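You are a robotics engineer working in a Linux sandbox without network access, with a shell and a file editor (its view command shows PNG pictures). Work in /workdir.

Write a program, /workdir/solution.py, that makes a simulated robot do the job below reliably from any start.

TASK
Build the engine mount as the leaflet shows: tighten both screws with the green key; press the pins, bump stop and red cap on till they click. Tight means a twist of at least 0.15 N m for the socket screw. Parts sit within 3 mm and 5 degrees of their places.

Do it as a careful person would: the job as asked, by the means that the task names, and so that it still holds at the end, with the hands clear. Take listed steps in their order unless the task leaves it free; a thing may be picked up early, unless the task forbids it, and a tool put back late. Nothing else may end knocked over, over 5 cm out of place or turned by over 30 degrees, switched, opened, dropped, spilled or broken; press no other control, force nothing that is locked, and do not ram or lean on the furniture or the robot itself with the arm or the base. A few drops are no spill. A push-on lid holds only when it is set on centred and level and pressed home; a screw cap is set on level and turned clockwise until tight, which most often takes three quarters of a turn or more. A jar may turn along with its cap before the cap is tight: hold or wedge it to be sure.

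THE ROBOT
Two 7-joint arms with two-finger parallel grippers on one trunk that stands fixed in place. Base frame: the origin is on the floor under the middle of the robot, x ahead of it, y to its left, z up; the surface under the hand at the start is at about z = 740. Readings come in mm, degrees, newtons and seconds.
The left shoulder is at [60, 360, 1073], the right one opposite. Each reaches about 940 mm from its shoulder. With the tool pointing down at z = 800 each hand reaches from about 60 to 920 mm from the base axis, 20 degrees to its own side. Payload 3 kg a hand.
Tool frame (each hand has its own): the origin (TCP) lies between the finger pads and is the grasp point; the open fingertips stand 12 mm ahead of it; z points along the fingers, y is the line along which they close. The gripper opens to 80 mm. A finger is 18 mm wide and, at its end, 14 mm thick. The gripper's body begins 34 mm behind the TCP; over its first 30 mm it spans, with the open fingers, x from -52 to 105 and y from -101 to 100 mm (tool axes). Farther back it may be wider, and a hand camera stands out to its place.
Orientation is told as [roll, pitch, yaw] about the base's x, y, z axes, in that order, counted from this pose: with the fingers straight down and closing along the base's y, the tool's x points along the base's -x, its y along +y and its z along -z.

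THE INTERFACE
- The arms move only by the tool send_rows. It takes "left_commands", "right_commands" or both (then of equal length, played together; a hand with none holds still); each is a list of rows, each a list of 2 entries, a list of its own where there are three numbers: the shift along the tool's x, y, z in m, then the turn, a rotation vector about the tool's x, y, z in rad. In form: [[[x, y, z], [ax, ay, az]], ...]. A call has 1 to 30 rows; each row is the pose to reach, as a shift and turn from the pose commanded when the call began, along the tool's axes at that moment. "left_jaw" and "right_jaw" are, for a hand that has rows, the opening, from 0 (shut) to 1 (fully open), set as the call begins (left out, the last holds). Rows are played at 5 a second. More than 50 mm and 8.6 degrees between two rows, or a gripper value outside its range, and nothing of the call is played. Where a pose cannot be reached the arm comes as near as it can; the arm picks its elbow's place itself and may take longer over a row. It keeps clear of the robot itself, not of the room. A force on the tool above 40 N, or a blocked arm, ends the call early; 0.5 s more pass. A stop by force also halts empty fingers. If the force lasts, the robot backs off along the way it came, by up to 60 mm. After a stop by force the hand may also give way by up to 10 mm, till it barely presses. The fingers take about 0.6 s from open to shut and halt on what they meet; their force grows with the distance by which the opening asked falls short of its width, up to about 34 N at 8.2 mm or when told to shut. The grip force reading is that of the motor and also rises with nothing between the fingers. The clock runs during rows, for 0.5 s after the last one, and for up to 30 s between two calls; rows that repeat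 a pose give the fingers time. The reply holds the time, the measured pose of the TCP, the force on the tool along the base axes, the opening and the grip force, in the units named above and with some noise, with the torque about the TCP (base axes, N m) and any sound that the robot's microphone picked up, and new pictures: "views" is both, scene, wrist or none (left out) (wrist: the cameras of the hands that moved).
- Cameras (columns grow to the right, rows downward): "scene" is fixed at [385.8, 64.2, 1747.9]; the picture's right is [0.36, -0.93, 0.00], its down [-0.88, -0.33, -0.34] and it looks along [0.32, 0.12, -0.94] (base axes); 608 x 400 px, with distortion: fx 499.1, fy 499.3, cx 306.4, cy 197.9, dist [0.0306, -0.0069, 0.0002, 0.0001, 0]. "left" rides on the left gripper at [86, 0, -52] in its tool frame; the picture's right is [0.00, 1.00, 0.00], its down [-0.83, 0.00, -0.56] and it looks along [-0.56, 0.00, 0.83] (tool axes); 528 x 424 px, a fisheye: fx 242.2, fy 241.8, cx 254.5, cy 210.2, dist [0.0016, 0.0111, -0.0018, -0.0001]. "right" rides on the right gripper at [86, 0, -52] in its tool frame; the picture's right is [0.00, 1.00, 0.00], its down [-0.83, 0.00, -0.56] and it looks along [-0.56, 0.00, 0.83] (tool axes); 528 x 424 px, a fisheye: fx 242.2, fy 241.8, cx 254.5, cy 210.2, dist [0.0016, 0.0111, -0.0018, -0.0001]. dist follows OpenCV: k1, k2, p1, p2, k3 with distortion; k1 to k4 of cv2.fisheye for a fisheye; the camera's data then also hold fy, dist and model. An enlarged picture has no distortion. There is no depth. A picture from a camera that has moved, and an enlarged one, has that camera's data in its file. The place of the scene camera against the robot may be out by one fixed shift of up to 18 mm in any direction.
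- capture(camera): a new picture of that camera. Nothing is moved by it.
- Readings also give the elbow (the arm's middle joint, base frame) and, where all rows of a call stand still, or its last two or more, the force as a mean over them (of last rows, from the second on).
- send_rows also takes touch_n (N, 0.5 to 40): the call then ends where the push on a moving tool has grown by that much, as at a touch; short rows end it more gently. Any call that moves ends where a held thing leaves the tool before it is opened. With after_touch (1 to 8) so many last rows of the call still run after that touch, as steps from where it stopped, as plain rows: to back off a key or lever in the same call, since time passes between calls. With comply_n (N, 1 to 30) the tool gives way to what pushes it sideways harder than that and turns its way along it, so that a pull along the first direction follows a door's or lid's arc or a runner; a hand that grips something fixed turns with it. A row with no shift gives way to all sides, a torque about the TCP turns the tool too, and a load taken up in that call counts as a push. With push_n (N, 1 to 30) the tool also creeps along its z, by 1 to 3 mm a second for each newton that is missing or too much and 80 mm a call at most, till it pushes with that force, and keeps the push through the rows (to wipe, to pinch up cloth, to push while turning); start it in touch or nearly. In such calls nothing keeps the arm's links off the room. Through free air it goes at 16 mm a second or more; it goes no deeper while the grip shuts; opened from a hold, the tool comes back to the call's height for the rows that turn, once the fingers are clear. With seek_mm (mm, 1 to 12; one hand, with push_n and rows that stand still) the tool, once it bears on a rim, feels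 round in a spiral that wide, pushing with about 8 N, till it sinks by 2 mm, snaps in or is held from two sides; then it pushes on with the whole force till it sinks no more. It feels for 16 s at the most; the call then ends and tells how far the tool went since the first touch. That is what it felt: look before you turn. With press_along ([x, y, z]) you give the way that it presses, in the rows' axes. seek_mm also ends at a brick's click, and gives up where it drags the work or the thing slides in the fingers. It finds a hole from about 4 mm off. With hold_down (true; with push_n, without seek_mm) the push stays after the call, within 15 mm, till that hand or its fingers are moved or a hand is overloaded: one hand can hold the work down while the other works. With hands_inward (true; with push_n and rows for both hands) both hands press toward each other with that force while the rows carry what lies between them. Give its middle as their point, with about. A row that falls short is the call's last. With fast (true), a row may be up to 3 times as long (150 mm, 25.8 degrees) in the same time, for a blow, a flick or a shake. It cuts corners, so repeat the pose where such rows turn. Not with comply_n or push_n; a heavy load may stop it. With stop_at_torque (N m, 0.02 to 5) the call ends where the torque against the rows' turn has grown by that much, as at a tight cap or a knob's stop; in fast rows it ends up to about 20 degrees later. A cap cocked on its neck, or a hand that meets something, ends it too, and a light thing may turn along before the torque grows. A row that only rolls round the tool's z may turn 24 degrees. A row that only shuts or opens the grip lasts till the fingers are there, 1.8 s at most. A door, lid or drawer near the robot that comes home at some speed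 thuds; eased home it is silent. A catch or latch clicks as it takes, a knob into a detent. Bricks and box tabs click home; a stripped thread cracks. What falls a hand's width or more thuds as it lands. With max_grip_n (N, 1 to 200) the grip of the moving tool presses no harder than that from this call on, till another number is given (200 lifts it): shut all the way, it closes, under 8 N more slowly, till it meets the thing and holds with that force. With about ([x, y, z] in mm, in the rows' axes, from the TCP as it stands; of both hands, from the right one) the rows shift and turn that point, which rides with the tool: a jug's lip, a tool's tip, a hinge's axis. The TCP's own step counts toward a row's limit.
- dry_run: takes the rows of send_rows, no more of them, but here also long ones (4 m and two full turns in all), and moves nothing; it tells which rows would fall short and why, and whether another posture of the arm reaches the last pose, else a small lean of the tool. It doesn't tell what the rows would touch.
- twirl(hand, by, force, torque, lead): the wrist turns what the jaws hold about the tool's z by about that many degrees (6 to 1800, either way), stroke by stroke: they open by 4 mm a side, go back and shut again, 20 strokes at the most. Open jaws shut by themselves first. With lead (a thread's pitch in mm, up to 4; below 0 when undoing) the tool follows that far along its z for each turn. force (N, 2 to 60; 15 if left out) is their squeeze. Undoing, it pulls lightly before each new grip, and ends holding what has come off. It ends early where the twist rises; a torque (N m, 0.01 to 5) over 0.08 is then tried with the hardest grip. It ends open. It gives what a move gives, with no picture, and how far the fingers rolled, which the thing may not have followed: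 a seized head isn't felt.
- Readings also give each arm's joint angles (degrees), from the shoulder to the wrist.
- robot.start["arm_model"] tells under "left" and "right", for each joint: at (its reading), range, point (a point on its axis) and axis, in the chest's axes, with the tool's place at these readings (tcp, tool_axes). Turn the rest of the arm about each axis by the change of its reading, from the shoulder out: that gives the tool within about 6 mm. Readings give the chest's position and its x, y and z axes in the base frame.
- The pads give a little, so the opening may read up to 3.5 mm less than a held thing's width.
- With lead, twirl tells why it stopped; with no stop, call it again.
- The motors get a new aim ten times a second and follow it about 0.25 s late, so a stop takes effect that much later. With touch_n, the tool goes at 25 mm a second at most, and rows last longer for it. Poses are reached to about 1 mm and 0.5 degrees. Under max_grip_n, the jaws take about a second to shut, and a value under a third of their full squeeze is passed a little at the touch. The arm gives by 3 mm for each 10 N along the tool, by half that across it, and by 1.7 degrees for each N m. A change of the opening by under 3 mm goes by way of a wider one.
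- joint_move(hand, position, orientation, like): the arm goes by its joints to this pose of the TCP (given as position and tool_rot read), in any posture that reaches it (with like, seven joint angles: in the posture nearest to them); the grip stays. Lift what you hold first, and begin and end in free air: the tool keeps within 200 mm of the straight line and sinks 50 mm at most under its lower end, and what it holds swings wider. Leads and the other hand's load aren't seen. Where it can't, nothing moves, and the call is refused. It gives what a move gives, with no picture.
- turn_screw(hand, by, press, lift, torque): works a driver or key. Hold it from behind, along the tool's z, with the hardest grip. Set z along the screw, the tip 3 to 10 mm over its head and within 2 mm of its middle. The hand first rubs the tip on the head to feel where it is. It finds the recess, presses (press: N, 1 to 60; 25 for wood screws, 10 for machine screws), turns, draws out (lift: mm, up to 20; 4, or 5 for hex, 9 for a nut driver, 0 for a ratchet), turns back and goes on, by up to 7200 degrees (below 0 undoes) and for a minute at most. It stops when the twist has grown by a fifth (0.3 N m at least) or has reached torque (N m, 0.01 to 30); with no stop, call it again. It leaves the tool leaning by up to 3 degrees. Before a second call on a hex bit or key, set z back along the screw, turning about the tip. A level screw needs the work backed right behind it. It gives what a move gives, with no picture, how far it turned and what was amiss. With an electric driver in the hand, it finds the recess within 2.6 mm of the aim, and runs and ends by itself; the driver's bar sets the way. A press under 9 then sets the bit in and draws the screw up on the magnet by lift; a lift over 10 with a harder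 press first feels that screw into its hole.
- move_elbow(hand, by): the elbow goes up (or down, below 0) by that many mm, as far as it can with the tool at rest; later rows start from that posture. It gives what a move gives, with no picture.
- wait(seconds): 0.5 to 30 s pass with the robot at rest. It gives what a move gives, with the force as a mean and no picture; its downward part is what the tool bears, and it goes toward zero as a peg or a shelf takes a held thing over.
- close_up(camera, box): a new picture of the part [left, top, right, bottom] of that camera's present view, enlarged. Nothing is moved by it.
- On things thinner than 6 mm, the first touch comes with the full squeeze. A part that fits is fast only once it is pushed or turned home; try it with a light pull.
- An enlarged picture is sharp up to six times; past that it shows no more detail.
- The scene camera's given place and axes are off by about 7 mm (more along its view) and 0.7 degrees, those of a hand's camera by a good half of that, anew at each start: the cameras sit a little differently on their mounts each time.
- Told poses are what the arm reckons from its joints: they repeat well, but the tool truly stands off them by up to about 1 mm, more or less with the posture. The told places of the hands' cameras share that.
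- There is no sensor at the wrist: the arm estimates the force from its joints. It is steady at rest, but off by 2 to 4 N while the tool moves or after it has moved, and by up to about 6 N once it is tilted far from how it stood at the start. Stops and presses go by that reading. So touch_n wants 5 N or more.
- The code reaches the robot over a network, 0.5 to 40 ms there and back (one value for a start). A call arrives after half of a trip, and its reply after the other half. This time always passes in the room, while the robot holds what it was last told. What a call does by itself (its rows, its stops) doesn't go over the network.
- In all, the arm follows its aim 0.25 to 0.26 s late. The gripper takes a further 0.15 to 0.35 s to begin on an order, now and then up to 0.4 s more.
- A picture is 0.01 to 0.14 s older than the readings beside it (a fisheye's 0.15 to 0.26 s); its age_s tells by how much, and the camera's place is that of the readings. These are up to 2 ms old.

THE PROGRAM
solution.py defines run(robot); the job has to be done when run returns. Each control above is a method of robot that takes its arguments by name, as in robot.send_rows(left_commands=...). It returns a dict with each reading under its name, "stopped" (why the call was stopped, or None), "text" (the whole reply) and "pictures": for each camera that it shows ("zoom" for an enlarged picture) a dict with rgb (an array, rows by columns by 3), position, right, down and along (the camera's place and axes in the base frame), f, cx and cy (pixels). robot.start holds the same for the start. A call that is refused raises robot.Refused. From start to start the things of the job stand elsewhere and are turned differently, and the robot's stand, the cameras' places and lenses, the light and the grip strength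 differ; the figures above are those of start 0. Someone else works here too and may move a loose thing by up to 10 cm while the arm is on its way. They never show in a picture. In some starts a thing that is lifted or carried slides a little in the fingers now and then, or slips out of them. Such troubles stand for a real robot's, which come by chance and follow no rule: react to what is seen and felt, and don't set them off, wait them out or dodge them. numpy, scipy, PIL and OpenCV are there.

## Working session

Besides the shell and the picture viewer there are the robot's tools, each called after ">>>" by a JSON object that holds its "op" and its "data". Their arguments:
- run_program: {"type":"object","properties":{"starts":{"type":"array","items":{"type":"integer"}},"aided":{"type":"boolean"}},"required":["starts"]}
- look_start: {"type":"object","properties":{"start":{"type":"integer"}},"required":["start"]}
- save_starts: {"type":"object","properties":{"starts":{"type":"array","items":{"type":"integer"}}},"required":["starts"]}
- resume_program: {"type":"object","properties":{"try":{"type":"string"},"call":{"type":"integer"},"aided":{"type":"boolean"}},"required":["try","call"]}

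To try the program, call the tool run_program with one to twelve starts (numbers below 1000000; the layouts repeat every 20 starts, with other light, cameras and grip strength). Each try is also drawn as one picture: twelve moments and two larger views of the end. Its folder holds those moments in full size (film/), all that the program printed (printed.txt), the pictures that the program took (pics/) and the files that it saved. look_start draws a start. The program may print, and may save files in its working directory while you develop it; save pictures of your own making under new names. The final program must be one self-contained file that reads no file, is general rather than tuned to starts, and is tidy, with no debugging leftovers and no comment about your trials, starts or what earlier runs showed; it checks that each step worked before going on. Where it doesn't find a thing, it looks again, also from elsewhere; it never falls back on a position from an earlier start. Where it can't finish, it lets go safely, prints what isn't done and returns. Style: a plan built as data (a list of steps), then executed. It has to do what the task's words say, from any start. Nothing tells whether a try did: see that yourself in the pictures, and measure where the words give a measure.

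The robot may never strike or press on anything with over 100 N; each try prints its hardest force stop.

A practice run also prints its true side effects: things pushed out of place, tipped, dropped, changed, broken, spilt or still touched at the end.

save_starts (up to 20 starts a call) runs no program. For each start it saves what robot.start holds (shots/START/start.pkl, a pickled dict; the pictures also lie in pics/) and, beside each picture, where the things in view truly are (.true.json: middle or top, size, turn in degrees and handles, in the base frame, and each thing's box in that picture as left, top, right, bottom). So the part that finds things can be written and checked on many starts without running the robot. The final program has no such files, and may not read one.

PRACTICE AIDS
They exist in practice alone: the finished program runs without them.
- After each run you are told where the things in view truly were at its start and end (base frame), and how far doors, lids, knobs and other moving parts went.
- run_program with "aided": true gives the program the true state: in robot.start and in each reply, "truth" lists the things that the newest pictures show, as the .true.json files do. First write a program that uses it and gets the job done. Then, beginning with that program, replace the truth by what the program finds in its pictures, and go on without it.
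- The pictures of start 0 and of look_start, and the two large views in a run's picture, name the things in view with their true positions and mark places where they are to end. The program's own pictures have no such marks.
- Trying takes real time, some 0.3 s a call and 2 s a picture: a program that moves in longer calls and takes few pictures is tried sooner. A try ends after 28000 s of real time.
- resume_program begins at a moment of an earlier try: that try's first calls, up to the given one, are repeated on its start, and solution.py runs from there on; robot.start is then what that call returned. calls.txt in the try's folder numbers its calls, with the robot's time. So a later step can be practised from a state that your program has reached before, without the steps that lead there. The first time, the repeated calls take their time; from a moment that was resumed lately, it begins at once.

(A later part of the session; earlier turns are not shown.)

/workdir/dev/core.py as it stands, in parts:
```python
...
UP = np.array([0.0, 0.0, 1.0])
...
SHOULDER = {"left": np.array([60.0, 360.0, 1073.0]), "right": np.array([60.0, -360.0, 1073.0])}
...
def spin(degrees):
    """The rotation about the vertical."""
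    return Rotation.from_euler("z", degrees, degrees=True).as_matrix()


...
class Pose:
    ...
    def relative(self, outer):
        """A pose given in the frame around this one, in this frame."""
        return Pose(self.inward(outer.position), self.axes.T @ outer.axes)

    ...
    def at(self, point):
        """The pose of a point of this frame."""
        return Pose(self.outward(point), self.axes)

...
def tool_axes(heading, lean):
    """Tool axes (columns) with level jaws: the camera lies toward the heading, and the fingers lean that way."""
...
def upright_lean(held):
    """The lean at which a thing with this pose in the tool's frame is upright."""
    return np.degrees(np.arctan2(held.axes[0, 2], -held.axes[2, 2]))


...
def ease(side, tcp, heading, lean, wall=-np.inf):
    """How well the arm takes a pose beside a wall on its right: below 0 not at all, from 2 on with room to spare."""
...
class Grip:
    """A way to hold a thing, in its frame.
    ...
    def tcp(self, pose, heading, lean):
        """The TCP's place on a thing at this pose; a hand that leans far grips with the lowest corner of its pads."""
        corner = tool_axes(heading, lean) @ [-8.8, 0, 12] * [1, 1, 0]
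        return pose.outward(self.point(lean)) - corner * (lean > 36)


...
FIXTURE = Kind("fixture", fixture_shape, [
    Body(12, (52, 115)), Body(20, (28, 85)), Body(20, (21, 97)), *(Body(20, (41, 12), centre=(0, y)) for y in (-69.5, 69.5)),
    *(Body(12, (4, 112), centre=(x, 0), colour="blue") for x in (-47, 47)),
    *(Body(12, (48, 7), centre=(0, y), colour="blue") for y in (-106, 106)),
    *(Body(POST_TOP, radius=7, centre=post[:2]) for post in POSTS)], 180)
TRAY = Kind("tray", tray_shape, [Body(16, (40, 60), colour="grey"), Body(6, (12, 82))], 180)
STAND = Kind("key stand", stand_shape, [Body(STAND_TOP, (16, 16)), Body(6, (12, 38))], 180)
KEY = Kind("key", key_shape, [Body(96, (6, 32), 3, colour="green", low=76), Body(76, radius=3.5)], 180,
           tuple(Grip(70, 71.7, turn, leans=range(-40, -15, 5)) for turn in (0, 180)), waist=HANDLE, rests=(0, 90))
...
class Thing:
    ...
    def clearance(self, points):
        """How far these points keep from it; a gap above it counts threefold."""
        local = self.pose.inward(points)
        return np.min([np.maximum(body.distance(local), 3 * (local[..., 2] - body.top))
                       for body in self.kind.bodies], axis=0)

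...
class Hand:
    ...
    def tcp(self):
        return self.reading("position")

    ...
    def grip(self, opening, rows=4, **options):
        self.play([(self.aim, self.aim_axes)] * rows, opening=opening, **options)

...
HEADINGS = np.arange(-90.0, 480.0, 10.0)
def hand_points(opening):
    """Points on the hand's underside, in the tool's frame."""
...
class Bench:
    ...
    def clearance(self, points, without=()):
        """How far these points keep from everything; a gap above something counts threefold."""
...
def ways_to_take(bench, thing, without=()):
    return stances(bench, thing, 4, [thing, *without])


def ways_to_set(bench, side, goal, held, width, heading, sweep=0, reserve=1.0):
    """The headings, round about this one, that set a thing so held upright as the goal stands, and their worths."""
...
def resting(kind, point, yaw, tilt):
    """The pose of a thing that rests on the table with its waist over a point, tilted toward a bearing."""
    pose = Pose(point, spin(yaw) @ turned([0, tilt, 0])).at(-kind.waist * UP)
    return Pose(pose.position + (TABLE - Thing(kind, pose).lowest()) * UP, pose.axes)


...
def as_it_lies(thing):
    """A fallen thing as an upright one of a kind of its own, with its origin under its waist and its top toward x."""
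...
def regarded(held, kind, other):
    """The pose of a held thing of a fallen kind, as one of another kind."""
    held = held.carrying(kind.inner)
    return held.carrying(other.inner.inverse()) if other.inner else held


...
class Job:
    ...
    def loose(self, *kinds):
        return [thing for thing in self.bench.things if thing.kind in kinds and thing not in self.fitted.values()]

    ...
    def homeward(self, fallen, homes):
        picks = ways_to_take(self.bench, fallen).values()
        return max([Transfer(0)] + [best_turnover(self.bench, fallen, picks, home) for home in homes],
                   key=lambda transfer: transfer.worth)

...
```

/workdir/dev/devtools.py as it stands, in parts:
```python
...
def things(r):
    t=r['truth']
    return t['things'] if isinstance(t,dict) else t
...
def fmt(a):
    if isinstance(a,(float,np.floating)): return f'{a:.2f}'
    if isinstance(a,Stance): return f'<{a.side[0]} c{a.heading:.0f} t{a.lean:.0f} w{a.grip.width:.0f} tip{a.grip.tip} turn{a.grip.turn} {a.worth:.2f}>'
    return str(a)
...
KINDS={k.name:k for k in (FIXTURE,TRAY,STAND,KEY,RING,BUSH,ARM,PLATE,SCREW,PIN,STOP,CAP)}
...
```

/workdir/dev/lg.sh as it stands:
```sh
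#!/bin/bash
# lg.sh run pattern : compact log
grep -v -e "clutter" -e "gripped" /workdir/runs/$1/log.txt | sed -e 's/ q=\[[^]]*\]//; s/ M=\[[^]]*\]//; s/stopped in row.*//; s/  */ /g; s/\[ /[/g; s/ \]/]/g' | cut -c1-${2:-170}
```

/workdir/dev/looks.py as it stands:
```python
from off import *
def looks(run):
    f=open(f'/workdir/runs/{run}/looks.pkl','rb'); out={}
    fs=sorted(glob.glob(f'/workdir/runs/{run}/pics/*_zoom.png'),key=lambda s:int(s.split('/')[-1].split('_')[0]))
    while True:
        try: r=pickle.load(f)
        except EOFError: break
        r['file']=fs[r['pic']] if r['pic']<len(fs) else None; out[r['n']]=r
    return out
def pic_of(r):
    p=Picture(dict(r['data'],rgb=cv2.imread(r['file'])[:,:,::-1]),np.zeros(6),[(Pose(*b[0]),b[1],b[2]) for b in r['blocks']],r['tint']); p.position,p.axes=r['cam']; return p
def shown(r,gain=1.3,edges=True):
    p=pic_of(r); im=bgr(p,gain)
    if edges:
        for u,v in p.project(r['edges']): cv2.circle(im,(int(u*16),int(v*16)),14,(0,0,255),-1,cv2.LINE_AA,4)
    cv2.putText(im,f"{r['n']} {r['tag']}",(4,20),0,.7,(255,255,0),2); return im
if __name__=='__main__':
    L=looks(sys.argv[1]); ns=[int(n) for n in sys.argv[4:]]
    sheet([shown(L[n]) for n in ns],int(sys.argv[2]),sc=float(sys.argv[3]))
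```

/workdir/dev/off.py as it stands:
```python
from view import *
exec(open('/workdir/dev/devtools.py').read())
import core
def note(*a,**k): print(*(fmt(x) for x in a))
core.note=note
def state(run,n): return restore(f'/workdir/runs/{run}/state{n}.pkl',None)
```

```bash
cd /workdir && cat src/40_hand.py src/10_geometry.py
```

```text
# ---------------------------------------------------------------- the hands

class Hand:
    """One arm with its gripper and camera.

    aim is the commanded TCP; load is the thing in the fingers, hold the grip on it and held its pose in the tool's frame.
    """

    def __init__(self, robot, side):
        self.robot, self.side, self.reply = robot, side, robot.start
        self.aim, self.aim_axes = self.tcp, self.axes
        self.heading = self.lean = None
        self.read_attitude(180)
        self.mount, self.finger_offset, self.table_tint = np.zeros(6), np.zeros(3), None
        self.load = self.hold = self.held = None
        self.sounds, self.asides = [], [0, 12, -12]
        first = Picture(robot.start["pictures"][side])
        self.lens = first.data
        self.camera_place = (first.position - self.tcp) @ self.axes
        self.camera_axes = self.axes.T @ first.axes

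    def reading(self, name):
        return np.array(self.reply[f"{self.side}_{name}"], float)

    @property
    def tcp(self):
        return self.reading("position")

    @property
    def axes(self):
        return Rotation.from_euler("xyz", self.reading("tool_rot"), degrees=True).as_matrix() @ np.diag([-1.0, 1, -1])

    @property
    def tool(self):
        return Pose(self.tcp, self.axes)

    @property
    def stance(self):
        return np.array([*self.aim, self.heading, self.lean])

    @property
    def width(self):
        return float(self.reading("width"))

    @property
    def force(self):
        return self.reading("contact_force")

    @property
    def load_pose(self):
        return self.tool.carrying(self.held)

    @property
    def tangled(self):
        return abs(self.reading("joint angles")[2]) > 85

    def holds(self):
        return self.load is not None and -self.hold.slack < self.width - self.hold.width < 3

    def tcp_for(self, position, heading=None, lean=None):
        """The TCP at which the held thing is at this place."""
        axes = self.axes if heading is None else tool_axes(heading, self.lean if lean is None else lean)
        return position - axes @ self.held.position

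    def play(self, poses, opening=None, **options):
        """Sends (tcp, axes) as rows; tells whether something stopped them."""
        for first in range(0, len(poses), 30):
            batch = poses[first:first + 30]
            rows = [[((tcp - self.aim) @ self.aim_axes / 1000).tolist(),
                     np.radians(rotation_vector(self.aim_axes.T @ axes)).tolist()] for tcp, axes in batch]
            call = {f"{self.side}_commands": rows, **options}
            if opening is not None:
                call[f"{self.side}_jaw"] = float(np.clip(opening / 80, 0, 1))
            self.reply = self.robot.send_rows(**call)
            self.sounds.append(self.reply.get("heard") or "")
            if self.reply["stopped"]:
                self.take_up(batch)
                return True
            self.aim, self.aim_axes = batch[-1]
            if "out of reach" in self.reply["text"]:
                short = self.distance_to(*batch[-1])
                note("SHORT", short, hand=self)
                self.aim, self.aim_axes = self.tcp, self.axes
                if short > 6:
                    return True
        return False

    def distance_to(self, tcp, axes):
        """How far the tool is from a pose; a degree counts as 2 mm."""
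        return np.linalg.norm(tcp - self.tcp) + 2 * np.linalg.norm(rotation_vector(axes.T @ self.axes))

    def take_up(self, poses):
        """Reckons the commanded pose after these rows were stopped."""
        if "on the row's line" in self.reply["stopped"]:
            poses = [(self.aim, self.aim_axes), *poses]
            shares = np.linspace(0, 1, 21)
            between = [(tcp + share * (next_tcp - tcp), axes @ turned(share * rotation_vector(axes.T @ next_axes)))
                       for (tcp, axes), (next_tcp, next_axes) in zip(poses, poses[1:]) for share in shares]
            self.aim, self.aim_axes = min(between, key=lambda pose: self.distance_to(*pose))
        else:
            self.aim, self.aim_axes = self.tcp, self.axes

    def recentre(self):
        """In free air: draws the reckoned command toward the measured pose, so that errors don't add up."""
        share = np.clip(np.linalg.norm(self.tcp - self.aim) / 2, 0.4, 1)
        self.aim = self.aim + share * (self.tcp - self.aim)
        self.aim_axes = self.aim_axes @ turned(share * rotation_vector(self.aim_axes.T @ self.axes))

    def follow(self, path, step=40.0, turn=7.0, rest=1, **options):
        """Goes along a path of (x, y, z, heading, lean) at so many mm and degrees a row."""
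        points = paced(np.vstack([self.stance, path]), step, turn)
        axes = tool_axes(points[:, 3], points[:, 4])
        slant = rotation_vector(self.aim_axes.T @ axes[0])
        levelling = np.linspace(0, 1, 1 + int(np.ceil((np.linalg.norm(slant) - 0.5) / 6)))[1:]
        poses = [(self.aim, self.aim_axes @ turned(share * slant)) for share in levelling] + list(zip(points[1:, :3], axes[1:]))
        stopped = self.play(poses + poses[-1:] * rest, **options)
        self.heading, self.lean = points[-1, 3:]
        if stopped:
            apart = np.linalg.norm(points[:, :3] - self.tcp, axis=1) + 100 * np.linalg.norm(axes - self.axes, axis=(1, 2))
            self.read_attitude(points[apart.argmin(), 3])
        return stopped

    def read_attitude(self, near):
        """Sets heading and lean by the commanded axes, counting whole turns from a heading near it."""
        self.heading = near + wrap(bearing(self.aim_axes[:, 0]) - near)
        self.lean = np.degrees(np.arcsin(self.aim_axes[2, 0]))

    def untangle(self):
        """Goes by the joints to a place ahead of the shoulder, pointing down, with the elbow up."""
        note("UNTANGLE", hand=self)
        tcp = SHOULDER[self.side] * [1, 0.8, 1] + [590, 0, -60]
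        self.move(at_height(self.aim, tcp[2]))
        self.reply = self.robot.joint_move(hand=self.side, position=tcp.tolist(), orientation=[0, 0, 0],
                                           like=posture(self.side, tcp, 180, 0)[1].tolist())
        self.aim, self.aim_axes = self.tcp, self.axes
        self.read_attitude(180)

    def move(self, tcp, heading=None, lean=None, **options):
        heading = self.heading if heading is None else heading
        lean = self.lean if lean is None else lean
        return self.follow([[*tcp, heading, lean]], **options)

    def grip(self, opening, rows=4, **options):
        self.play([(self.aim, self.aim_axes)] * rows, opening=opening, **options)

    def turn_load(self, places, headings, **options):
        """Turns the held thing about the vertical through a place, or through one for each heading."""
        places = np.broadcast_to(places, (len(headings), 3))
        return self.follow([[*self.tcp_for(place, heading), heading, self.lean] for place, heading in zip(places, headings)],
                           **options)

    def twist(self, place, headings, torque, **options):
        """Turns the held thing about a place; tells whether it came up against this torque."""
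        self.turn_load(place, headings, stop_at_torque=torque, **options)
        return "torque" in (self.reply["stopped"] or "")

    def lower(self, position, force, straight=False, step=2.5):
        """Lowers the held thing to a place, or straight down to its height, till it meets this force."""
        tcp = self.tcp_for(position)
        path = [at_height(self.tcp, tcp[2])] if straight else [at_height(tcp, self.aim[2]), tcp]
        touched = self.follow([[*point, self.heading, self.lean] for point in path], step, touch_n=force)
        note("lowered", touched, self.load_pose.position - position, hand=self)
        if not self.holds():
            raise Trouble(f"the {self.load.kind.name} slipped out of the fingers")
        return touched

    def feel_in(self, force, reach=3):
        """Presses down and feels round for the way in; if there is none, goes back to where it began."""
        start = self.tcp
        self.play([(self.aim, self.aim_axes)] * 3, push_n=force, seek_mm=reach, press_along=(-UP @ self.aim_axes).tolist())
        self.aim, self.aim_axes = self.tcp, self.axes
        note("felt", self.tcp - start, hand=self, text=True)
        if self.tcp[2] > start[2] - 0.8 and np.linalg.norm(self.tcp - start) > 2:
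            self.follow([[*(place + UP), self.heading, self.lean] for place in (self.tcp, start)], step=3)

    def look(self, points, blocks=()):
        """An enlarged picture of the hand's camera that holds these points, once the arm has settled."""
        self.reply = self.robot.wait(seconds=0.8)
        lens = dict(self.lens, position=self.tcp + self.axes @ self.camera_place)
        lens["right"], lens["down"], lens["along"] = (self.axes @ self.camera_axes).T
        pixels = Picture(lens, self.mount).project(points).reshape(-1, 2)
        size = np.array(self.lens["rgb"].shape[1::-1])
        middle = (pixels.min(0) + pixels.max(0)) / 2
        half = np.maximum(np.ptp(pixels, axis=0) / 2, 30)
        low, high = np.clip(middle - half, 0, size - 30), np.clip(middle + half, 30, size)
        reply = self.robot.close_up(camera=self.side, box=[int(v) for v in (*low, *high)])
        data = dict(reply["pictures"]["zoom"], position=lens["position"])
        return Picture(data, self.mount, [*self.blocks(), *blocks], self.table_tint)

    def blocks(self):
        """The fingers and the palm as boxes, a little enlarged."""
        tool, half = self.tool.at(self.finger_offset), self.width / 2
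        boxes = [((-10, half - 1.2, -7), (10, half + 15, 12.5)), ((-11.5, half + 7, -34), (11.5, half + 26, -5)),
                 ((-20, 0, -100), (20, 103, -32))]
        return [(tool, *np.sort(np.array(box) * [1, way, 1], axis=0)) for box in boxes for way in (1, -1)]


class Sighting:
    """A picture of the thing in a hand, and the poses that it may have there, about the middle of the grip."""

    def __init__(self, hand, hiding=()):
        kind = hand.load.kind
        self.hand, self.picture = hand, hand.look(Thing(kind, hand.load_pose).frame(9), hiding)
        self.pivot = Pose(hand.load_pose.outward([*hand.hold.place, (hand.hold.tip + kind.height) / 2]), spin(hand.heading))
        self.inner = self.pivot.relative(hand.load_pose)
        self.shape = placed(kind.shape, self.inner)
        self.turns = [self.pivot.spun(turn) for turn in (np.arange(-3, 3.1, 0.75) if kind is ARM else (0,))]
        self.looseness = np.array([0.5, 3 if kind is ARM else 0.3, 1]) * (kind.period > 0)

    def fit(self, poses, shifts, step, doubt, prior):
        pose = search(self.shape, [self.picture], poses, shifts, step)
        pose, _ = refine(self.shape, [self.picture], pose, doubt, 1.0, prior)
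        return pose, agreement(self.shape, self.picture, pose)

    def shifted(self, reach):
        return self.fit(self.turns, grid([reach, 1.2, 0], 0.2, self.pivot.axes), 0.45, [2, 1, 0, *self.looseness], self.pivot)

    def sunk(self):
        depth = min(self.hand.load.kind.height - self.hand.hold.tip, 18)
        shifts = grid([0, 0.8, depth / 2 + 1], 0.2, self.pivot.axes) - (depth / 2 - 1) * UP
        return self.fit(self.turns, shifts, 0.45, [0, 1, 3, *self.looseness], self.pivot)

    def swung(self):
        swings = [self.pivot.changed(np.array([0, 0, 0, 0, angle, 0])) for angle in range(-32, 33, 4)]
        return self.fit(swings, grid([7, 0.8, 7], 0.8, self.pivot.axes), 1.0, [2, 1, 2, *np.maximum(self.looseness, [0, 4, 0])], None)

    def accept(self, pose):
        self.hand.held = self.hand.tool.relative(pose.carrying(self.inner))
import collections
import contextlib
import itertools
from dataclasses import dataclass, field, replace
from functools import cached_property

import cv2
import numpy as np
from scipy import ndimage
from scipy.optimize import least_squares
from scipy.spatial.transform import Rotation

UP = np.array([0.0, 0.0, 1.0])
CUBE = np.array(list(itertools.product((-1.0, 1.0), repeat=3)))
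TABLE = 740.0
SHOULDER = {"left": np.array([60.0, 360.0, 1073.0]), "right": np.array([60.0, -360.0, 1073.0])}


class Trouble(Exception):
    """A step did not work out."""


# ---------------------------------------------------------------- geometry

def unit(v):
    return v / np.linalg.norm(v, axis=-1, keepdims=True)


def dot(a, b):
    return (a * b).sum(-1)


def wrap(angle, period=360.0):
    return (angle + period / 2) % period - period / 2


def bearing(v):
    return np.degrees(np.arctan2(v[..., 1], v[..., 0]))


def spin(degrees):
    """The rotation about the vertical."""
    return Rotation.from_euler("z", degrees, degrees=True).as_matrix()


def turned(rotvec):
    return Rotation.from_rotvec(rotvec, degrees=True).as_matrix()


def rotation_vector(matrix):
    return Rotation.from_matrix(matrix).as_rotvec(degrees=True)


def at_height(point, z):
    return np.array([point[0], point[1], z], float)


@dataclass
class Pose:
    position: np.ndarray
    axes: np.ndarray = field(default_factory=lambda: np.eye(3))

    def outward(self, points):
        return self.position + np.asarray(points, float) @ self.axes.T

    def inward(self, points):
        return (np.asarray(points, float) - self.position) @ self.axes

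    def carrying(self, inner):
        """A pose given in this frame, in the frame around it."""
        return Pose(self.outward(inner.position), self.axes @ inner.axes)

    def relative(self, outer):
        """A pose given in the frame around this one, in this frame."""
        return Pose(self.inward(outer.position), self.axes.T @ outer.axes)

    def inverse(self):
        return self.relative(Pose(np.zeros(3)))

    def changed(self, change):
        return self.carrying(Pose(change[:3], turned(change[3:])))

    def spun(self, degrees):
        return Pose(self.position, self.axes @ spin(degrees))

    def at(self, point):
        """The pose of a point of this frame."""
        return Pose(self.outward(point), self.axes)

    @property
    def yaw(self):
        return float(bearing(self.axes[:, 0]))

    @property
    def tilt(self):
        return float(np.degrees(np.arccos(np.clip(self.axes[2, 2], -1, 1))))


def tool_axes(heading, lean):
    """Tool axes (columns) with level jaws: the camera lies toward the heading, and the fingers lean that way."""
    heading, lean = np.broadcast_arrays(np.radians(heading), np.radians(lean))
    way = np.stack([np.cos(heading), np.sin(heading), np.zeros_like(heading)], -1)
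    cos, sin = np.cos(lean)[..., None], np.sin(lean)[..., None]
    x, z = way * cos + UP * sin, way * sin - UP * cos
    return np.stack([x, np.cross(z, x), z], -1)


def upright_lean(held):
    """The lean at which a thing with this pose in the tool's frame is upright."""
    return np.degrees(np.arctan2(held.axes[0, 2], -held.axes[2, 2]))


def posture(side, tcp, heading, lean):
    """The wrist's distance from the shoulder and the joint angles, with the elbow at its highest."""
    upper, fore, wrist_offset, tool_length = 326.6, 392.8, 88.0, 207.0
    tcp, heading = np.asarray(tcp, float), np.asarray(heading, float)
    if side == "left":
        tcp, heading = tcp * [1, -1, 1], 360 - heading
    axes = tool_axes(heading, lean)
    x, z = axes[..., 0], axes[..., 2]
    flange = tcp - SHOULDER["right"] - tool_length * z
    forearm, out = unit(flange * [1, 1, 0]) + 0.3 * UP, 0.0
    for _ in range(12):
        out = unit(out + 2 * (forearm - dot(forearm, z)[..., None] * z))
        wrist = flange - wrist_offset * out
        span = np.linalg.norm(wrist, axis=-1)
        radial, rise = unit(wrist * [1, 1, 0]), np.arcsin(wrist[..., 2] / span)
        at_wrist = np.arccos(np.clip((span ** 2 + fore ** 2 - upper ** 2) / (2 * span * fore), -1, 1))
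        slope = rise - at_wrist - np.radians(12.1)
        forearm = radial * np.cos(slope)[..., None] + UP * np.sin(slope)[..., None]
    at_shoulder = np.arccos(np.clip((span ** 2 + upper ** 2 - fore ** 2) / (2 * span * upper), -1, 1))
    elbow_axis, wrist_axis = np.cross(UP, radial), np.cross(out, z)
    q1 = bearing(radial)
    q2 = 75.4 - np.degrees(rise + at_shoulder)
    q4 = 90 - np.degrees(slope) - q2
    q5 = np.degrees(np.arctan2(dot(np.cross(elbow_axis, wrist_axis), forearm), dot(elbow_axis, wrist_axis)))
    q6 = np.degrees(np.arctan2(dot(forearm, out), dot(forearm, z)))
    q7 = np.degrees(np.arctan2(dot(np.cross(x, out), z), -dot(out, x)))
    q7 = q1 + 180 - heading + wrap(q7 - (q1 + 180 - heading))
    return span, np.stack([q1, q2, 0 * q1, q4, q5, q6, q7], -1)


def ease(side, tcp, heading, lean, wall=-np.inf):
    """How well the arm takes a pose beside a wall on its right: below 0 not at all, from 2 on with room to spare."""
    span, q = posture(side, tcp, heading, lean)
    roll = q[..., 0] + 180 - (heading if side == "right" else 360 - heading)
    elbow_out = np.minimum(np.minimum((roll + 222) / 10, (lean - 10) / 10), 0.9)
    rightmost = np.asarray(tcp)[..., 1] - np.maximum(110, 260 * tool_axes(heading, lean)[..., 1, 2] + 85)
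    limits = [(714 - span) / 8, (q[..., 1] + 8) / 5, (130 - np.abs(q[..., 4])) / 20, (q[..., 5] - 2) / 10,
              np.maximum((q[..., 6] + 205) / 10, elbow_out), (115 - q[..., 6]) / 10, (rightmost - wall - 10) / 15]
    return np.minimum(np.min(limits, axis=0), 3)


def route(side, start, goal, wall, lane=None):
    """The easiest sweep about the shoulder between two (x, y, z, heading, lean).

    A hand with a load keeps near the x of a lane, and doesn't tip it needlessly.
    """
    def polar(stance):
        offset = stance[:3] - SHOULDER[side]
        return np.array([np.hypot(*offset[:2]), bearing(offset), stance[2], stance[3] - bearing(offset), stance[4]])

    first, last = polar(np.asarray(start, float)), polar(np.asarray(goal, float))
    corners, reaches = [np.linspace(first, last, 4)], [first[0], last[0], *range(560, 830, 30)]
    leans, earlies = [first[4], last[4]] + ([] if lane and abs(first[4] - last[4]) < 30 else [0, 10, -10]), [0]
    if lane:
        reaches += [(x - SHOULDER[side][0]) / np.cos(np.radians([first[1], last[1]])) for x in lane + np.arange(-40, 41, 20)]
        earlies += [0.1 * (last[3] - first[3]), 0.25 * (last[3] - first[3])]
    for reach, lean, early in itertools.product(reaches, leans, earlies):
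        corners.append(np.linspace(first, last, 4))
        corners[-1][1:3, 0], corners[-1][1:3, 3], corners[-1][1:3, 4] = reach, (first[3] + early, last[3] - early), lean
    corners = np.array(corners)
    shares = np.linspace(0, 1, 13)[1:, None]
    paths = np.concatenate([corners[:, [i]] + shares * (corners[:, [i + 1]] - corners[:, [i]]) for i in range(3)], 1)
    reach, angle, z, heading, lean = np.moveaxis(paths, -1, 0)
    x, y = SHOULDER[side][:2, None, None] + reach * [np.cos(np.radians(angle)), np.sin(np.radians(angle))]
    y = np.clip(y, min(start[1], goal[1], wall + 160), max(start[1], goal[1], 480))
    eases = np.minimum(ease(side, np.stack([x, y, np.maximum(z, TABLE + 70)], -1), heading + angle, lean, wall), 1.5)
    worth = eases.min(1) + 0.3 * eases.mean(1) - np.abs(np.diff(corners, axis=1)).sum(1) @ [0.0005, 0, 0, 0, 0.002]
    if lane:
        strides = np.hypot(np.gradient(x, axis=1), np.gradient(y, axis=1))
        astray = (strides * np.clip(np.abs(x - lane) / 40 - 1, 0, 1)).sum(1)
        worth += 3 * np.minimum(eases.min(1), 0.5) - 0.004 * astray
    return np.stack([x, y, z, heading + angle, lean], -1)[worth.argmax()]


def paced(path, step, turn):
    """A path of (x, y, z, heading, lean) in even strides of at most so many mm and degrees."""
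    gaps = np.diff(path, axis=0)
    strides = np.maximum(np.linalg.norm(gaps[:, :3], axis=1) / step, np.linalg.norm(gaps[:, 3:], axis=1) / turn)
    clock = np.concatenate([[0], np.cumsum(strides + 1e-6)])
    ticks = np.linspace(0, clock[-1], int(np.ceil(clock[-1])) + 1)
    return np.column_stack([np.interp(ticks, clock, column) for column in path.T])
```

```bash
cd /workdir/dev && cat > t49.py <<'E'
from looks import *
run,st,n,kind=sys.argv[1],int(sys.argv[2]),int(sys.argv[3]),KINDS[sys.argv[4]]
job=state(run,st); L=looks(run)
print([(t.kind.name,t.pose.position.round()) for t in job.bench.things if t.kind.peg or t.kind in(KEY,TRAY,STAND,FIXTURE)], job.holes, job.bench.wall)
if kind is not KEY: job.bench.things.remove(job.loose(kind)[0])
else: job.bench.things=[t for t in job.bench.things if t.kind is not KEY]
thing=Thing(kind,Pose(*L[n]['pose'])); fallen=as_it_lies(thing); job.bench.things.append(fallen)
homes=[Thing(kind,h) for h in job.homes(thing)]; print('homes',[h.pose.position for h in homes])
picks=ways_to_take(job.bench,fallen).values()
print([fmt(s) for s in picks if abs(s.lean)>25][:30])
for home in homes:
  for side in SHOULDER:
    for lean in (-50,-45,-40,-35,40,45,50,55,60):
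      R=[]
      for short in (0,6):
        g=kind.grips[0]; H=HEADINGS; tcp=np.broadcast_to(Grip(g.width,g.tip).tcp(home.pose.at(short*UP),H,lean),(len(H),3))
        e=ease(side,tcp,H,lean,job.bench.wall); r=job.bench.clearance(hand_points(g.width+5)@tool_axes(H,lean).transpose(0,2,1)+tcp[:,None]).min(1)
        ok=(e>.2)&(r>1.5); R.append(H[ok].astype(int).tolist())
      if any(R): print(side,lean,R)
t=time.time(); tr=job.homeward(fallen,homes); print(tr.worth,time.time()-t)
E
python3 t49.py 040_start72 11 107 screw
```

```text
[('fixture', array([818.,  -9., 740.])), ('tray', array([ 737., -235.,  740.])), ('key stand', array([ 858., -230.,  740.])), ('key', array([ 857., -230.,  744.])), ('bump stop', array([ 762., -191.,  756.])), ('pin', array([ 762., -235.,  756.])), ('pin', array([ 714., -279.,  756.])), ('screw', array([730., 174., 740.])), ('screw', array([818.,  36., 824.]))] [array([ 762.08, -190.58,  756.  ]), array([ 714.14, -190.53,  756.  ]), array([ 714.1 , -234.44,  756.  ]), array([ 762.09, -234.49,  756.  ]), array([ 714.18, -278.41,  756.  ])] -626.0
homes [array([ 714.14, -190.53,  756.  ]), array([ 714.1 , -234.44,  756.  ])]
['<l c135 t-35 w13 tip1.5 turn0 0.62>', '<l c135 t-30 w13 tip1.5 turn0 0.59>', '<l c135 t-35 w13 tip3 turn0 0.68>', '<l c135 t-30 w13 tip3 turn0 0.64>', '<l c135 t-35 w13 tip4.562980497610056 turn0 0.69>', '<l c135 t-30 w13 tip4.562980497610056 turn0 0.65>', '<l c135 t-35 w13 tip6.562980497610056 turn0 0.69>', '<l c135 t-30 w13 tip6.562980497610056 turn0 0.66>', '<l c-45 t30 w13 tip1.5 turn180 0.45>', '<l c315 t35 w13 tip1.5 turn180 0.62>', '<l c315 t40 w13 tip1.5 turn180 0.66>', '<l c315 t45 w13 tip1.5 turn180 0.54>', '<l c-45 t50 w13 tip1.5 turn180 0.31>', '<l c-45 t30 w13 tip3 turn180 0.51>', '<l c315 t35 w13 tip3 turn180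 0.68>', '<l c315 t40 w13 tip3 turn180 0.78>', '<l c315 t45 w13 tip3 turn180 0.60>', '<l c-45 t50 w13 tip3 turn180 0.36>', '<l c-45 t30 w13 tip4.562980497610056 turn180 0.52>', '<l c315 t35 w13 tip4.562980497610056 turn180 0.69>', '<l c315 t40 w13 tip4.562980497610056 turn180 0.79>', '<l c315 t45 w13 tip4.562980497610056 turn180 0.61>', '<l c-45 t50 w13 tip4.562980497610056 turn180 0.38>', '<l c-45 t30 w13 tip6.562980497610056 turn180 0.52>', '<l c315 t35 w13 tip6.562980497610056 turn180 0.69>', '<l c315 t40 w13 tip6.562980497610056 turn180 0.79>', '<l c315 t45 w13 tip6.562980497610056 turn180 0.62>', '<l c-45 t50 w13 tip6.562980497610056 turn180 0.38>']
left -45 [[100, 110, 120, 130, 150, 160, 170, 180], [90, 100, 110, 120, 130, 150, 160, 170, 180, 190]]
left -40 [[100, 110, 120, 130, 140, 150, 160, 170, 180], [100, 110, 120, 130, 140, 150, 160, 170, 180]]
left -35 [[100, 110, 120, 130, 140, 150, 160, 170, 180], [100, 110, 120, 130, 140, 150, 160, 170, 180]]
left 40 [[-70, -60, -50, -40, -30, -20, -10, 0, 280, 290], [-70, -60, -50, -40, -30, -20, -10, 0, 280, 290]]
left 45 [[-70, -60, -50, -30, -20, -10, 0, 10, 270, 280, 290, 300], [-70, -60, -50, -30, -20, -10, 0, 10, 270, 280, 290, 300]]
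left 50 [[-70, -60, -30, -20, -10, 0, 10, 270, 280, 290, 300], [-70, -60, -30, -20, -10, 0, 10, 270, 280, 290, 300]]
left 55 [[-70, -60, -50, -30, -20, -10, 0, 10, 270, 280, 290, 300, 310], [-70, -60, -50, -30, -20, -10, 0, 10, 270, 280, 290, 300, 310]]
left 60 [[-70, -60, -20, -10, 0, 10, 270, 280, 290, 300], [-70, -60, -20, -10, 0, 10, 270, 280, 290, 300]]
right -45 [[220, 230, 240], [220, 230, 240]]
right -40 [[210, 220, 230, 240, 330], [210, 220, 230, 240, 250, 290, 300, 310, 320, 330]]
right -35 [[160, 170, 180, 210, 220, 230, 240, 250, 290, 300, 310, 320, 330, 340], [160, 170, 180, 210, 220, 230, 240, 250, 260, 270, 280, 290, 300, 310, 320, 330, 340]]
right 40 [[30, 40, 50, 60, 70, 80, 90, 100, 110, 240, 250, 260, 270, 280, 290, 300, 310, 320, 330, 340, 350, 360, 390, 400, 410], [30, 40, 50, 60, 70, 80, 90, 100, 110, 240, 250, 260, 270, 280, 290, 300, 310, 320, 330, 340, 350, 360, 390, 400, 410]]
right 45 [[40, 50, 60, 70, 80, 90, 100, 110, 250, 260, 270, 280, 290, 300, 310, 320, 330, 340, 350, 400, 410], [40, 50, 60, 70, 80, 90, 100, 110, 250, 260, 270, 280, 290, 300, 310, 320, 330, 340, 350, 400, 410]]
right 50 [[50, 60, 70, 90, 110, 260, 270, 280, 290, 300, 310, 320, 330, 340, 410], [40, 50, 60, 70, 90, 110, 260, 270, 280, 290, 300, 310, 320, 330, 340, 400, 410]]
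right 55 [[260, 270, 280, 290, 300, 310, 320, 330, 340], [50, 60, 70, 110, 260, 270, 280, 290, 300, 310, 320, 330, 340, 410]]
right 60 [[270, 280, 290, 300, 310, 320, 330, 340], [270, 280, 290, 300, 310, 320, 330, 340]]
left -45 [[130, 140], [130, 140, 150]]
left -40 [[140], [130, 140]]
left 40 [[-50, -40], [-50, -40, -30]]
left 45 [[-50, -40, -30], [-60, -50, -40, -30]]
left 50 [[-50], [-60, -50, -30, -20, 300]]
left 60 [[], [-70, 290]]
right -45 [[220, 230, 240, 250, 260, 270, 280, 290, 300, 310, 320], [220, 230, 240, 250, 260, 270, 280, 290, 300, 310, 320]]
right -40 [[210, 220, 230, 240, 250, 260, 270, 280, 290, 300, 310, 320, 330], [210, 220, 230, 240, 250, 260, 270, 280, 290, 300, 310, 320, 330]]
right -35 [[210, 220, 230, 240, 250, 260, 270, 280, 290, 300, 310, 320, 330, 340, 390, 400], [170, 210, 220, 230, 240, 250, 260, 270, 280, 290, 300, 310, 320, 330, 340, 350, 390, 400]]
right 40 [[30, 40, 50, 60, 70, 80, 90, 100, 110, 120, 130, 140, 150, 260, 270, 280, 290, 300, 310, 320, 330, 340, 350, 390, 400, 410], [30, 40, 50, 60, 70, 80, 90, 100, 110, 120, 130, 140, 150, 250, 260, 270, 280, 290, 300, 310, 320, 330, 340, 350, 390, 400, 410]]
right 45 [[40, 50, 60, 70, 80, 90, 100, 110, 120, 140, 260, 270, 280, 290, 300, 310, 320, 330, 340, 400], [40, 50, 60, 70, 80, 90, 100, 110, 120, 140, 260, 270, 280, 290, 300, 310, 320, 330, 340, 400]]
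right 50 [[50, 60, 70, 80, 90, 100, 110, 260, 270, 280, 290, 300, 310, 320, 330, 340], [40, 50, 60, 70, 80, 90, 100, 110, 260, 270, 280, 290, 300, 310, 320, 330, 340, 400]]
right 55 [[50, 290, 300, 310, 320, 330, 340], [50, 60, 70, 80, 90, 100, 110, 260, 270, 280, 290, 300, 310, 320, 330, 340]]
right 60 [[290, 300, 310, 320, 330], [50, 60, 70, 80, 90, 100, 290, 300, 310, 320, 330]]
0 1.2267100811004639
```

```bash
cd /workdir/dev && cat > t50.py <<'E'
from looks import *
run,st,n,kind=sys.argv[1],int(sys.argv[2]),int(sys.argv[3]),KINDS[sys.argv[4]]
job=state(run,st); L=looks(run)
if kind is not KEY: job.bench.things.remove(job.loose(kind)[0])
else: job.bench.things=[t for t in job.bench.things if t.kind is not KEY]
thing=Thing(kind,Pose(*L[n]['pose'])); fallen=as_it_lies(thing); job.bench.things.append(fallen)
homes=[Thing(kind,h) for h in job.homes(thing)]
for toward in range(0,360,45):
  lying=as_it_lies(Thing(kind,resting(kind,np.array([700,100,740.]),toward,88)))
  picks=ways_to_take(job.bench,lying).values(); R=[]
  for pick in picks:
    if pick.grip.tip!=3: continue
    tool = Pose(pick.grip.tcp(lying.pose, pick.heading, pick.lean), tool_axes(pick.heading, pick.lean))
    held = regarded(tool.relative(Pose(lying.pose.position, spin(pick.heading - pick.grip.turn))), lying.kind, kind)
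    lean=upright_lean(held)
    if -55<lean<65:
      w=[max(ways_to_set(job.bench,pick.side,Thing(kind,h.pose.at(s*UP)),held,13,180)[1].max() for h in homes) for s in (0,6,9)]
      R.append(f'{pick.side[0]}{pick.lean}>{lean:.0f} {pick.worth:.2f} {np.round(w,2)} {held.position.round()}')
  print(toward,job.homeward(lying,homes).worth,*R)
E
python3 t50.py 040_start72 11 107 screw
```

```text
0 0 l-25>65 0.96 [0. 0. 0.] [ 0.  0. 12.]
45 0
90 0 l-35>55 0.99 [0. 0. 0.] [ 2.  0. 12.] l-30>60 0.99 [0. 0. 0.] [ 1.  0. 12.] l-25>65 0.99 [0. 0. 0.] [ 0.  0. 12.] l35>-55 0.99 [0. 0. 0.] [-2.  0. 12.] l40>-50 0.99 [0. 0. 0.] [-3.  0. 12.] l45>-45 0.99 [0.   0.   0.73] [-3. -0. 13.] l50>-40 0.99 [0.   0.   0.97] [-3. -0. 14.]
135 0 l-35>55 0.49 [0. 0. 0.] [ 2. -0. 12.] l-30>60 0.44 [0. 0. 0.] [ 1. -0. 12.] l-25>65 0.47 [0. 0. 0.] [ 0. -0. 12.] l35>-55 0.49 [0. 0. 0.] [-2. -0. 12.] l40>-50 0.58 [0. 0. 0.] [-3.  0. 12.] l45>-45 0.29 [0.   0.   0.73] [-3. -0. 13.] r-35>55 0.40 [0. 0. 0.] [ 2. -0. 12.] r-30>60 0.56 [0. 0. 0.] [ 1. -0. 12.] r-25>65 0.68 [0. 0. 0.] [ 0. -0. 12.] r35>-55 0.50 [0. 0. 0.] [-2. -0. 12.] r40>-50 0.36 [0. 0. 0.] [-3.  0. 12.] r45>-45 0.19 [0.   0.   0.75] [-3. -0. 13.]
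180 0 l-35>55 0.42 [0. 0. 0.] [ 2.  0. 12.] l-30>60 0.42 [0. 0. 0.] [ 1.  0. 12.] l-25>65 0.45 [0. 0. 0.] [ 0. -0. 12.] l35>-55 0.47 [0. 0. 0.] [-2. -0. 12.] l40>-50 0.55 [0. 0. 0.] [-3. -0. 12.] l45>-45 0.26 [0.   0.   0.73] [-3. -0. 13.] r-35>55 0.97 [0. 0. 0.] [ 2.  0. 12.] r-30>60 0.97 [0. 0. 0.] [ 1.  0. 12.] r-25>65 0.98 [0. 0. 0.] [ 0. -0. 12.] r35>-55 0.97 [0. 0. 0.] [-2. -0. 12.] r40>-50 0.97 [0. 0. 0.] [-3. -0. 12.] r45>-45 0.97 [0.   0.   0.75] [-3. -0. 13.] r50>-40 0.97 [0.   0.   0.99] [-3. -0. 14.]
225 0
270 0
315 0
```

```bash
cd /workdir && for r in 76 77 82; do echo == $r; dev/lg.sh 040_start$r 200 | grep -E "TROUBLE|turnover|seek|DROPPED" | tail -n 400 | awk '/DROPPED/{buf=""} {buf=buf"\n"$0} END{print buf}' | sed -n 9,24p; done; ls runs/040_start76/state*
```

```text
== 76
[663] seek key [857.18 113.9 751.22] 0.86 [753.78 94.03 747.38] 88.67 14.60 740.00 #79
[663] turnover key 0.61 <l c285 t30 w20 tip1.5 turn270 0.97> <l c270 t30 w20 tip1.5 turn270 0.99> 0 (array([676. , 126. , 741.1]), False)
[715] seek key [676.86 126.23 751.1] 0.89 [591.41 127.22 742.67] 85.51 -0.16 740.00 #83
[715] turnover key 0.79 <l c-0 t10 w70 tip1.5 turn0 0.96> <l c0 t10 w70 tip1.5 turn0 0.99> 0 (array([820. , 114. , 741.33]), False)
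[767] seek key [821.13 113.9 751.33] 0.91 [733.3 112.31 743.46] 86.07 0.47 740.00 #87
[767] turnover key 0.69 <l c0 t10 w70 tip1.5 turn0 0.99> <l c0 t10 w70 tip1.5 turn0 0.85> 0 (array([676. , 174. , 741.29]), False)
[820] seek key [676.94 173.59 751.29] 0.90 [588.71 173.59 748.14] 89.27 -0.36 740.00 #91
[820] turnover key 0.79 <l c-0 t5 w70 tip1.5 turn0 0.97> <l c0 t5 w70 tip1.5 turn0 0.99> 0 (array([820. , 174. , 741.06]), False)
[872] seek key [820.91 173.99 751.06] 0.91 [733.05 173.28 744.36] 86.63 -0.09 740.00 #95
[872] turnover key 0.80 <l c-0 t10 w70 tip1.5 turn0 0.99> <l c0 t10 w70 tip1.5 turn0 0.99> 0 (array([688. , -90. , 741.25]), False)
[889] TROUBLE the key is not in sight
[928] seek key [688.85 -90.74 751.25] 0.92 [600.8 -92.24 745.15] 87.24 -0.24 740.00 #99
[928] turnover key 0.80 <l c-0 t10 w70 tip1.5 turn0 0.99> <l c0 t10 w70 tip1.5 turn0 0.99> 0 (array([748. , 90. , 741.21]), False)
[984] seek key [749.01 88.7 751.21] 0.91 [661.29 86.91 746.13] 87.76 0.33 740.00 #103
[984] turnover key 0.69 <l c0 t0 w70 tip3 turn0 1.00> <l c0 t0 w70 tip3 turn0 0.98> 2 (array([736. , 222. , 741.17]), False)
[1039] seek key [736.07 221.59 751.17] 0.91 [648.44 222.14 743.24] 85.94 -0.68 740.00 #107
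== 77
[936] seek key [905. -262.5 750.] 0
[945] seek key [870.5 -340.5 750.] 0.90 [889.23 -330.01 749.47] 90.05 69.93 740.00 #115
[945] turnover key 0.18 <r c355 t30 w64 tip1.5 turn285 0.48> <r c285 t30 w64 tip1.5 turn285 0.52> 8 (array([688., -186., 741.]), False)
[997] seek key [688.08 -185.7 751.] 0.92 [581.95 -201.73 747.3] 88.24 14.46 740.00 #119
[997] turnover key 0.80 <r c194 t10 w70 tip1.5 turn180 0.99> <r c180 t10 w70 tip1.5 turn180 0.99> 0 (array([688. , -42. , 741.14]), False)
[1052] seek key [689.29 -41.38 751.14] 0.93 [605.6 -41.68 748.91] 89.93 -0.10 740.00 #123
[1052] turnover key 0.80 <l c-0 t10 w70 tip1.5 turn0 0.99> <l c0 t10 w70 tip1.5 turn0 0.98> 0 (array([736. , 90. , 740.99]), False)
[1108] seek key [737.51 89.36 750.99] 0.92 [649.77 88.54 745.93] 87.20 0.41 740.00 #127
[1108] turnover key 0.69 <l c0 t0 w70 tip3 turn0 1.00> <l c0 t0 w70 tip3 turn0 0.98> 2 (array([736. , 222. , 741.21]), False)
[1162] seek key [735.73 222.03 751.21] 0.91 [648.53 222.08 743.37] 85.66 -0.50 740.00 #131
[1162] turnover key 0.67 <l c180 t5 w70 tip6 turn180 0.99> <l c180 t5 w70 tip6 turn180 1.00> 0 (array([736. , 90. , 741.32]), False)
[1216] seek key [737.52 89.31 751.32] 0.92 [653.83 88.69 745.48] 87.05 0.49 740.00 #135
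[1216] turnover key 0.69 <l c1 t0 w70 tip3 turn0 1.00> <l c0 t0 w70 tip3 turn0 0.98> 2 (array([736. , 222. , 741.22]), False)
[1233] TROUBLE the key is not in sight
[1270] seek key [736.12 221.61 751.22] 0.90 [647.49 221.83 744.05] 86.40 -0.69 740.00 #139
[1270] turnover key 0.66 <l c179 t5 w70 tip6 turn180 0.98> <l c180 t5 w70 tip6 turn180 1.00> 0 (array([736. , 90. , 741.27]), False)
== 82
[566] seek pin [930.5 -64.5 750.] 0.45 [941.32 -85.16 762.17] 50.52 -8.60 753.18 #73
[566] turnover pin 0 None None 0 None
[566] TROUBLE the hands find no way to take the fallen pin
[599] seek pin [969.96 -272.84 758.91] 0.62 [968.48 -267.08 755.8] 108.40 -39.33 745.62 #75
[608] seek pin [758.47 -386.98 766.] 0.44 [765.19 -390.39 756.96] 80.93 -60.70 750.55 #76
[614] seek pin [978.5 -277.5 750.] 0.57 [971.44 -264.64 754.08] 86.93 -87.51 747.62 #77
[627] seek pin [860. -36. 750.] 0.55 [866.01 -66.71 748.16] 59.51 114.88 740.00 #78
[633] seek pin [950. -264. 750.] 0.56 [961.05 -258.48 747.87] 96.48 -78.74 740.00 #79
[642] seek pin [743. -231. 750.] 0.43 [768.95 -228.63 803.06] 82.81 173.78 796.62 #80
[642] turnover pin 0 None None 0 None
[642] TROUBLE the hands find no way to take the fallen pin
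[680] seek pin [530. 288. 750.] 0.42 [541.64 312.12 746.37] 73.51 -92.13 740.00 #82
[689] seek pin [530. 423. 750.] 0.43 [540.33 421.17 751.03] 95.19 -81.65 743.42 #83
[700] seek pin [706.85 -296.1 750.] 0.69 [693.4 -280.19 746.56] 90.33 26.13 740.00 #84
[700] turnover pin 0.86 <r c206 t10 w13 tip3 turn180 0.99> <r c315 t10 w13 tip3 turn180 0.97> 0 (array([647.53, -195.53, 740.]), False)
[752] seek pin [647.52 -195.24 750.] 0.63 [657.2 -196.63 748.17] 97.85 138.09 740.00 #88
runs/040_start76/state1.pkl
runs/040_start76/state10.pkl
runs/040_start76/state11.pkl
runs/040_start76/state12.pkl
runs/040_start76/state2.pkl
runs/040_start76/state3.pkl
runs/040_start76/state4.pkl
runs/040_start76/state5.pkl
runs/040_start76/state6.pkl
runs/040_start76/state7.pkl
runs/040_start76/state8.pkl
runs/040_start76/state9.pkl
```

```bash
cd /workdir/dev && cat > t50.py <<'E'
from looks import *
run,st,n,kind=sys.argv[1],int(sys.argv[2]),int(sys.argv[3]),KINDS[sys.argv[4]]
job=state(run,st); L=looks(run)
if kind is not KEY: job.bench.things.remove(job.loose(kind)[0])
else: job.bench.things=[t for t in job.bench.things if t.kind is not KEY]
thing=Thing(kind,Pose(*L[n]['pose'])); fallen=as_it_lies(thing); job.bench.things.append(fallen)
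homes=[Thing(kind,h) for h in job.homes(thing)]
print([(h.pose.position,h.pose.yaw) for h in homes],job.bench.wall)
for toward in range(0,360,45):
  lying=as_it_lies(Thing(kind,resting(kind,np.array([700,-50,740.]),toward,90)))
  picks=ways_to_take(job.bench,lying).values(); R=[]
  for pick in picks:
    if pick.grip.tip!=3: continue
    tool = Pose(pick.grip.tcp(lying.pose, pick.heading, pick.lean), tool_axes(pick.heading, pick.lean))
    held = regarded(tool.relative(Pose(lying.pose.position, spin(pick.heading - pick.grip.turn))), lying.kind, kind)
    lean=upright_lean(held)
    if -55<lean<65:
      w=[max(ways_to_set(job.bench,pick.side,Thing(kind,h.pose.at(s*UP)),held,pick.grip.width,180)[1].max() for h in homes) for s in (0,6)]
      R.append(f'{pick.side[0]}{pick.lean}>{lean:.0f} {pick.worth:.2f} {np.round(w,2)}')
  print(toward,job.homeward(lying,homes).worth,*R)
if kind is KEY:
  for home in homes:
   for side in SHOULDER:
    for lean in range(-50,65,10):
      H=home.pose.yaw+360*np.arange(-1,2); tcp=KEY.grips[0].tcp(home.pose,H,lean)
      e=ease(side,tcp,H,lean,job.bench.wall)
      if e.max()>0: print(side,lean,H[e.argmax()].round(),e.max().round(1),end=' | ')
E
python3 t50.py 040_start76 12 87 key
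```

```text
[(array([ 858.5, -331.4,  744. ]), 0.055509234974520254), (array([ 858.5, -331.4,  744. ]), -179.9444907650255)] -722.0
0 0
45 0
90 0
135 0 l-25>65 0.55 [0. 0.] l35>-55 0.19 [0. 0.] l40>-50 0.18 [0. 0.] l45>-45 0.20 [0. 0.] r-25>65 0.55 [0. 0.] r35>-55 0.99 [0. 0.] r40>-50 0.99 [0. 0.] r45>-45 0.98 [0. 0.] r50>-40 0.90 [0. 0.]
180 0 l-35>55 0.93 [0. 0.] l-30>60 0.95 [0. 0.] l-25>65 0.97 [0. 0.] l35>-55 0.93 [0. 0.] l40>-50 0.97 [0. 0.] l45>-45 0.97 [0. 0.] l50>-40 0.76 [0. 0.] r-35>55 0.61 [0. 0.] r-30>60 0.58 [0. 0.] r-25>65 0.63 [0. 0.] r35>-55 0.61 [0. 0.] r40>-50 0.70 [0. 0.] r45>-45 0.52 [0. 0.] r50>-40 0.28 [0. 0.]
225 0
270 0
315 0
right 0 360.0 0.2 | right 10 360.0 2.7 | right 20 360.0 2.6 | right 30 360.0 1.0 | right -30 180.0 1.0 | right -20 180.0 2.6 | right -10 180.0 3.0 | right 0 180.0 0.2 | 
```

```bash
cd /workdir && dev/lg.sh 040_start82 200 | awk '/DROPPED pin/{f=1} f' | head -16; sed -n 510,526p runs/040_start82/calls.txt | cut -c1-150; for r in 71 72 76 82; do dev/lg.sh 040_start$r 90 | grep -E "STEP|DROPPED" | tail -3; done; cat dev/full.py; ls dev/e2*.py; cat dev/e24.py | head -30
```

```text
[487] == DROPPED pin at [721. -321. 802.] [([714, -429, 761], 0), ([697, -278, 747], 90)]
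[487] TROUBLE the pin slipped out of the fingers
[507] found cap 1 0.80[807.52 -549.98]
[513] tray bump stop 0.92[762.06 -340.88] 0.11[762.31 -428.33] 0.08[712.44 -428.37]
[513] tray pin 0.58[714.16 -428.67] 0.14[758.42 -386.97] 0.11[716.49 -343.9]
[522] seek pin [692. -279. 750.] 0
[531] seek pin [779. -385.5 750.] 0.39 [771.65 -377.28 748.21] 58.96 -144.91 740.00 #70
[537] seek pin [978.5 -276. 750.] 0.58 [965.83 -266.35 758.6] 105.78 -57.54 748.91 #71
[547] seek pin [900.5 -52.5 750.] 0.47 [910.79 -63.92 748.54] 55.62 17.22 740.00 #72
[556] seek pin [551. -112.5 750.] 0
[566] seek pin [930.5 -64.5 750.] 0.45 [941.32 -85.16 762.17] 50.52 -8.60 753.18 #73
[566] turnover pin 0 None None 0 None
[566] TROUBLE the hands find no way to take the fallen pin
[587] found cap 1 0.80[807.64 -549.8]
[593] tray bump stop 0.92[762.09 -340.84] 0.11[762.41 -428.31] 0.08[712.5 -428.39]
[593] tray pin 0.55[714.19 -428.63] 0.15[758.47 -386.98] 0.12[716.42 -387.04]
510 1034.4 s close_up
511 1035.7 s send_rows
512 1037.0 s wait
513 1037.0 s close_up
514 1046.8 s send_rows
515 1048.2 s wait
516 1048.2 s close_up
517 1049.8 s send_rows
518 1051.1 s wait
519 1051.1 s close_up
520 1053.2 s send_rows
521 1054.5 s wait
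522 1054.5 s close_up
523 1068.6 s send_rows
524 1069.9 s wait
525 1069.9 s close_up
526 1071.4 s send_rows
[425] == STEP 10 fit the screw 1 t 847.00 cpu 131 08:23:51
[457] == STEP 11 fit the screw 2 t 923.50 cpu 133 08:25:01
[480] == DROPPED screw at [697. -169. 802.] [([818, 36, 822], 0), ([693, -119, 750], 180)]
[431] == STEP 10 fit the screw 1 t 842.80 cpu 127 08:22:41
[962] == STEP 11 fit the screw 2 t 1985.40 cpu 978 09:10:02
[1016] == DROPPED screw at [730. 175. 785.] [([748, 151, 746], 89), ([818, 35, 822], 0)]
[462] == STEP 11 fit the screw 2 t 878.90 cpu 142 08:25:20
[489] == STEP 12 key 1 t 925.50 cpu 143 08:26:07
[504] == DROPPED key at [855. -278. 790.] [([846, -245, 758], 89)]
[467] == STEP 15 press on the pin 1 t 970.70 cpu 150 08:25:31
[487] == DROPPED pin at [721. -321. 802.] [([714, -429, 761], 0), ([697, -278, 747], 90)]
[1033] == STEP 16 press on the pin 2 t 2238.90 cpu 821 09:08:48
def run(robot):
    steps(Job(Counted(robot)))
dev/e2.py
dev/e20.py
dev/e21.py
dev/e22.py
dev/e23.py
dev/e24.py
dev/e25.py
def run(robot):
    h=Hand(robot,'left')
    def show(tag):
        q=posture('left',h.aim,h.heading,h.lean)[1]
        print(tag,np.round(h.tcp-h.aim,1),'elbow',h.reading('elbow').round(),'q',h.reading('joint angles').round().astype(int),'model',q.round().astype(int),'t',h.reply['time_s'],h.reply['stopped'] or '')
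    for goal in ([650,430,1050,180,0],[700,330,900,300,10],[650,430,1050,180,0],[620,300,900,-20,20],[650,430,1050,180,0],[760,330,900,315,50],[720,330,900,50,-40],[650,430,1050,180,0],[640,100,900,250,0],[850,100,900,-40,30]):
        h.follow(route('left',h.stance,goal,False)); show(str(goal))
        if abs(h.reading('joint angles')[2])>15:
            h.reply=robot.move_elbow(hand='left',by=200); show('    raised')
    print(h.reply['text'][-700:])
    h.follow([[1100,100,900,-40,30]]); show('far'); print([k for k in h.reply if 'reach' in k], h.reply['text'][-400:])
    h.reply=robot.send_rows(left_commands=[[[0,0,0],[0,0,0]]]*2); show('still')
```

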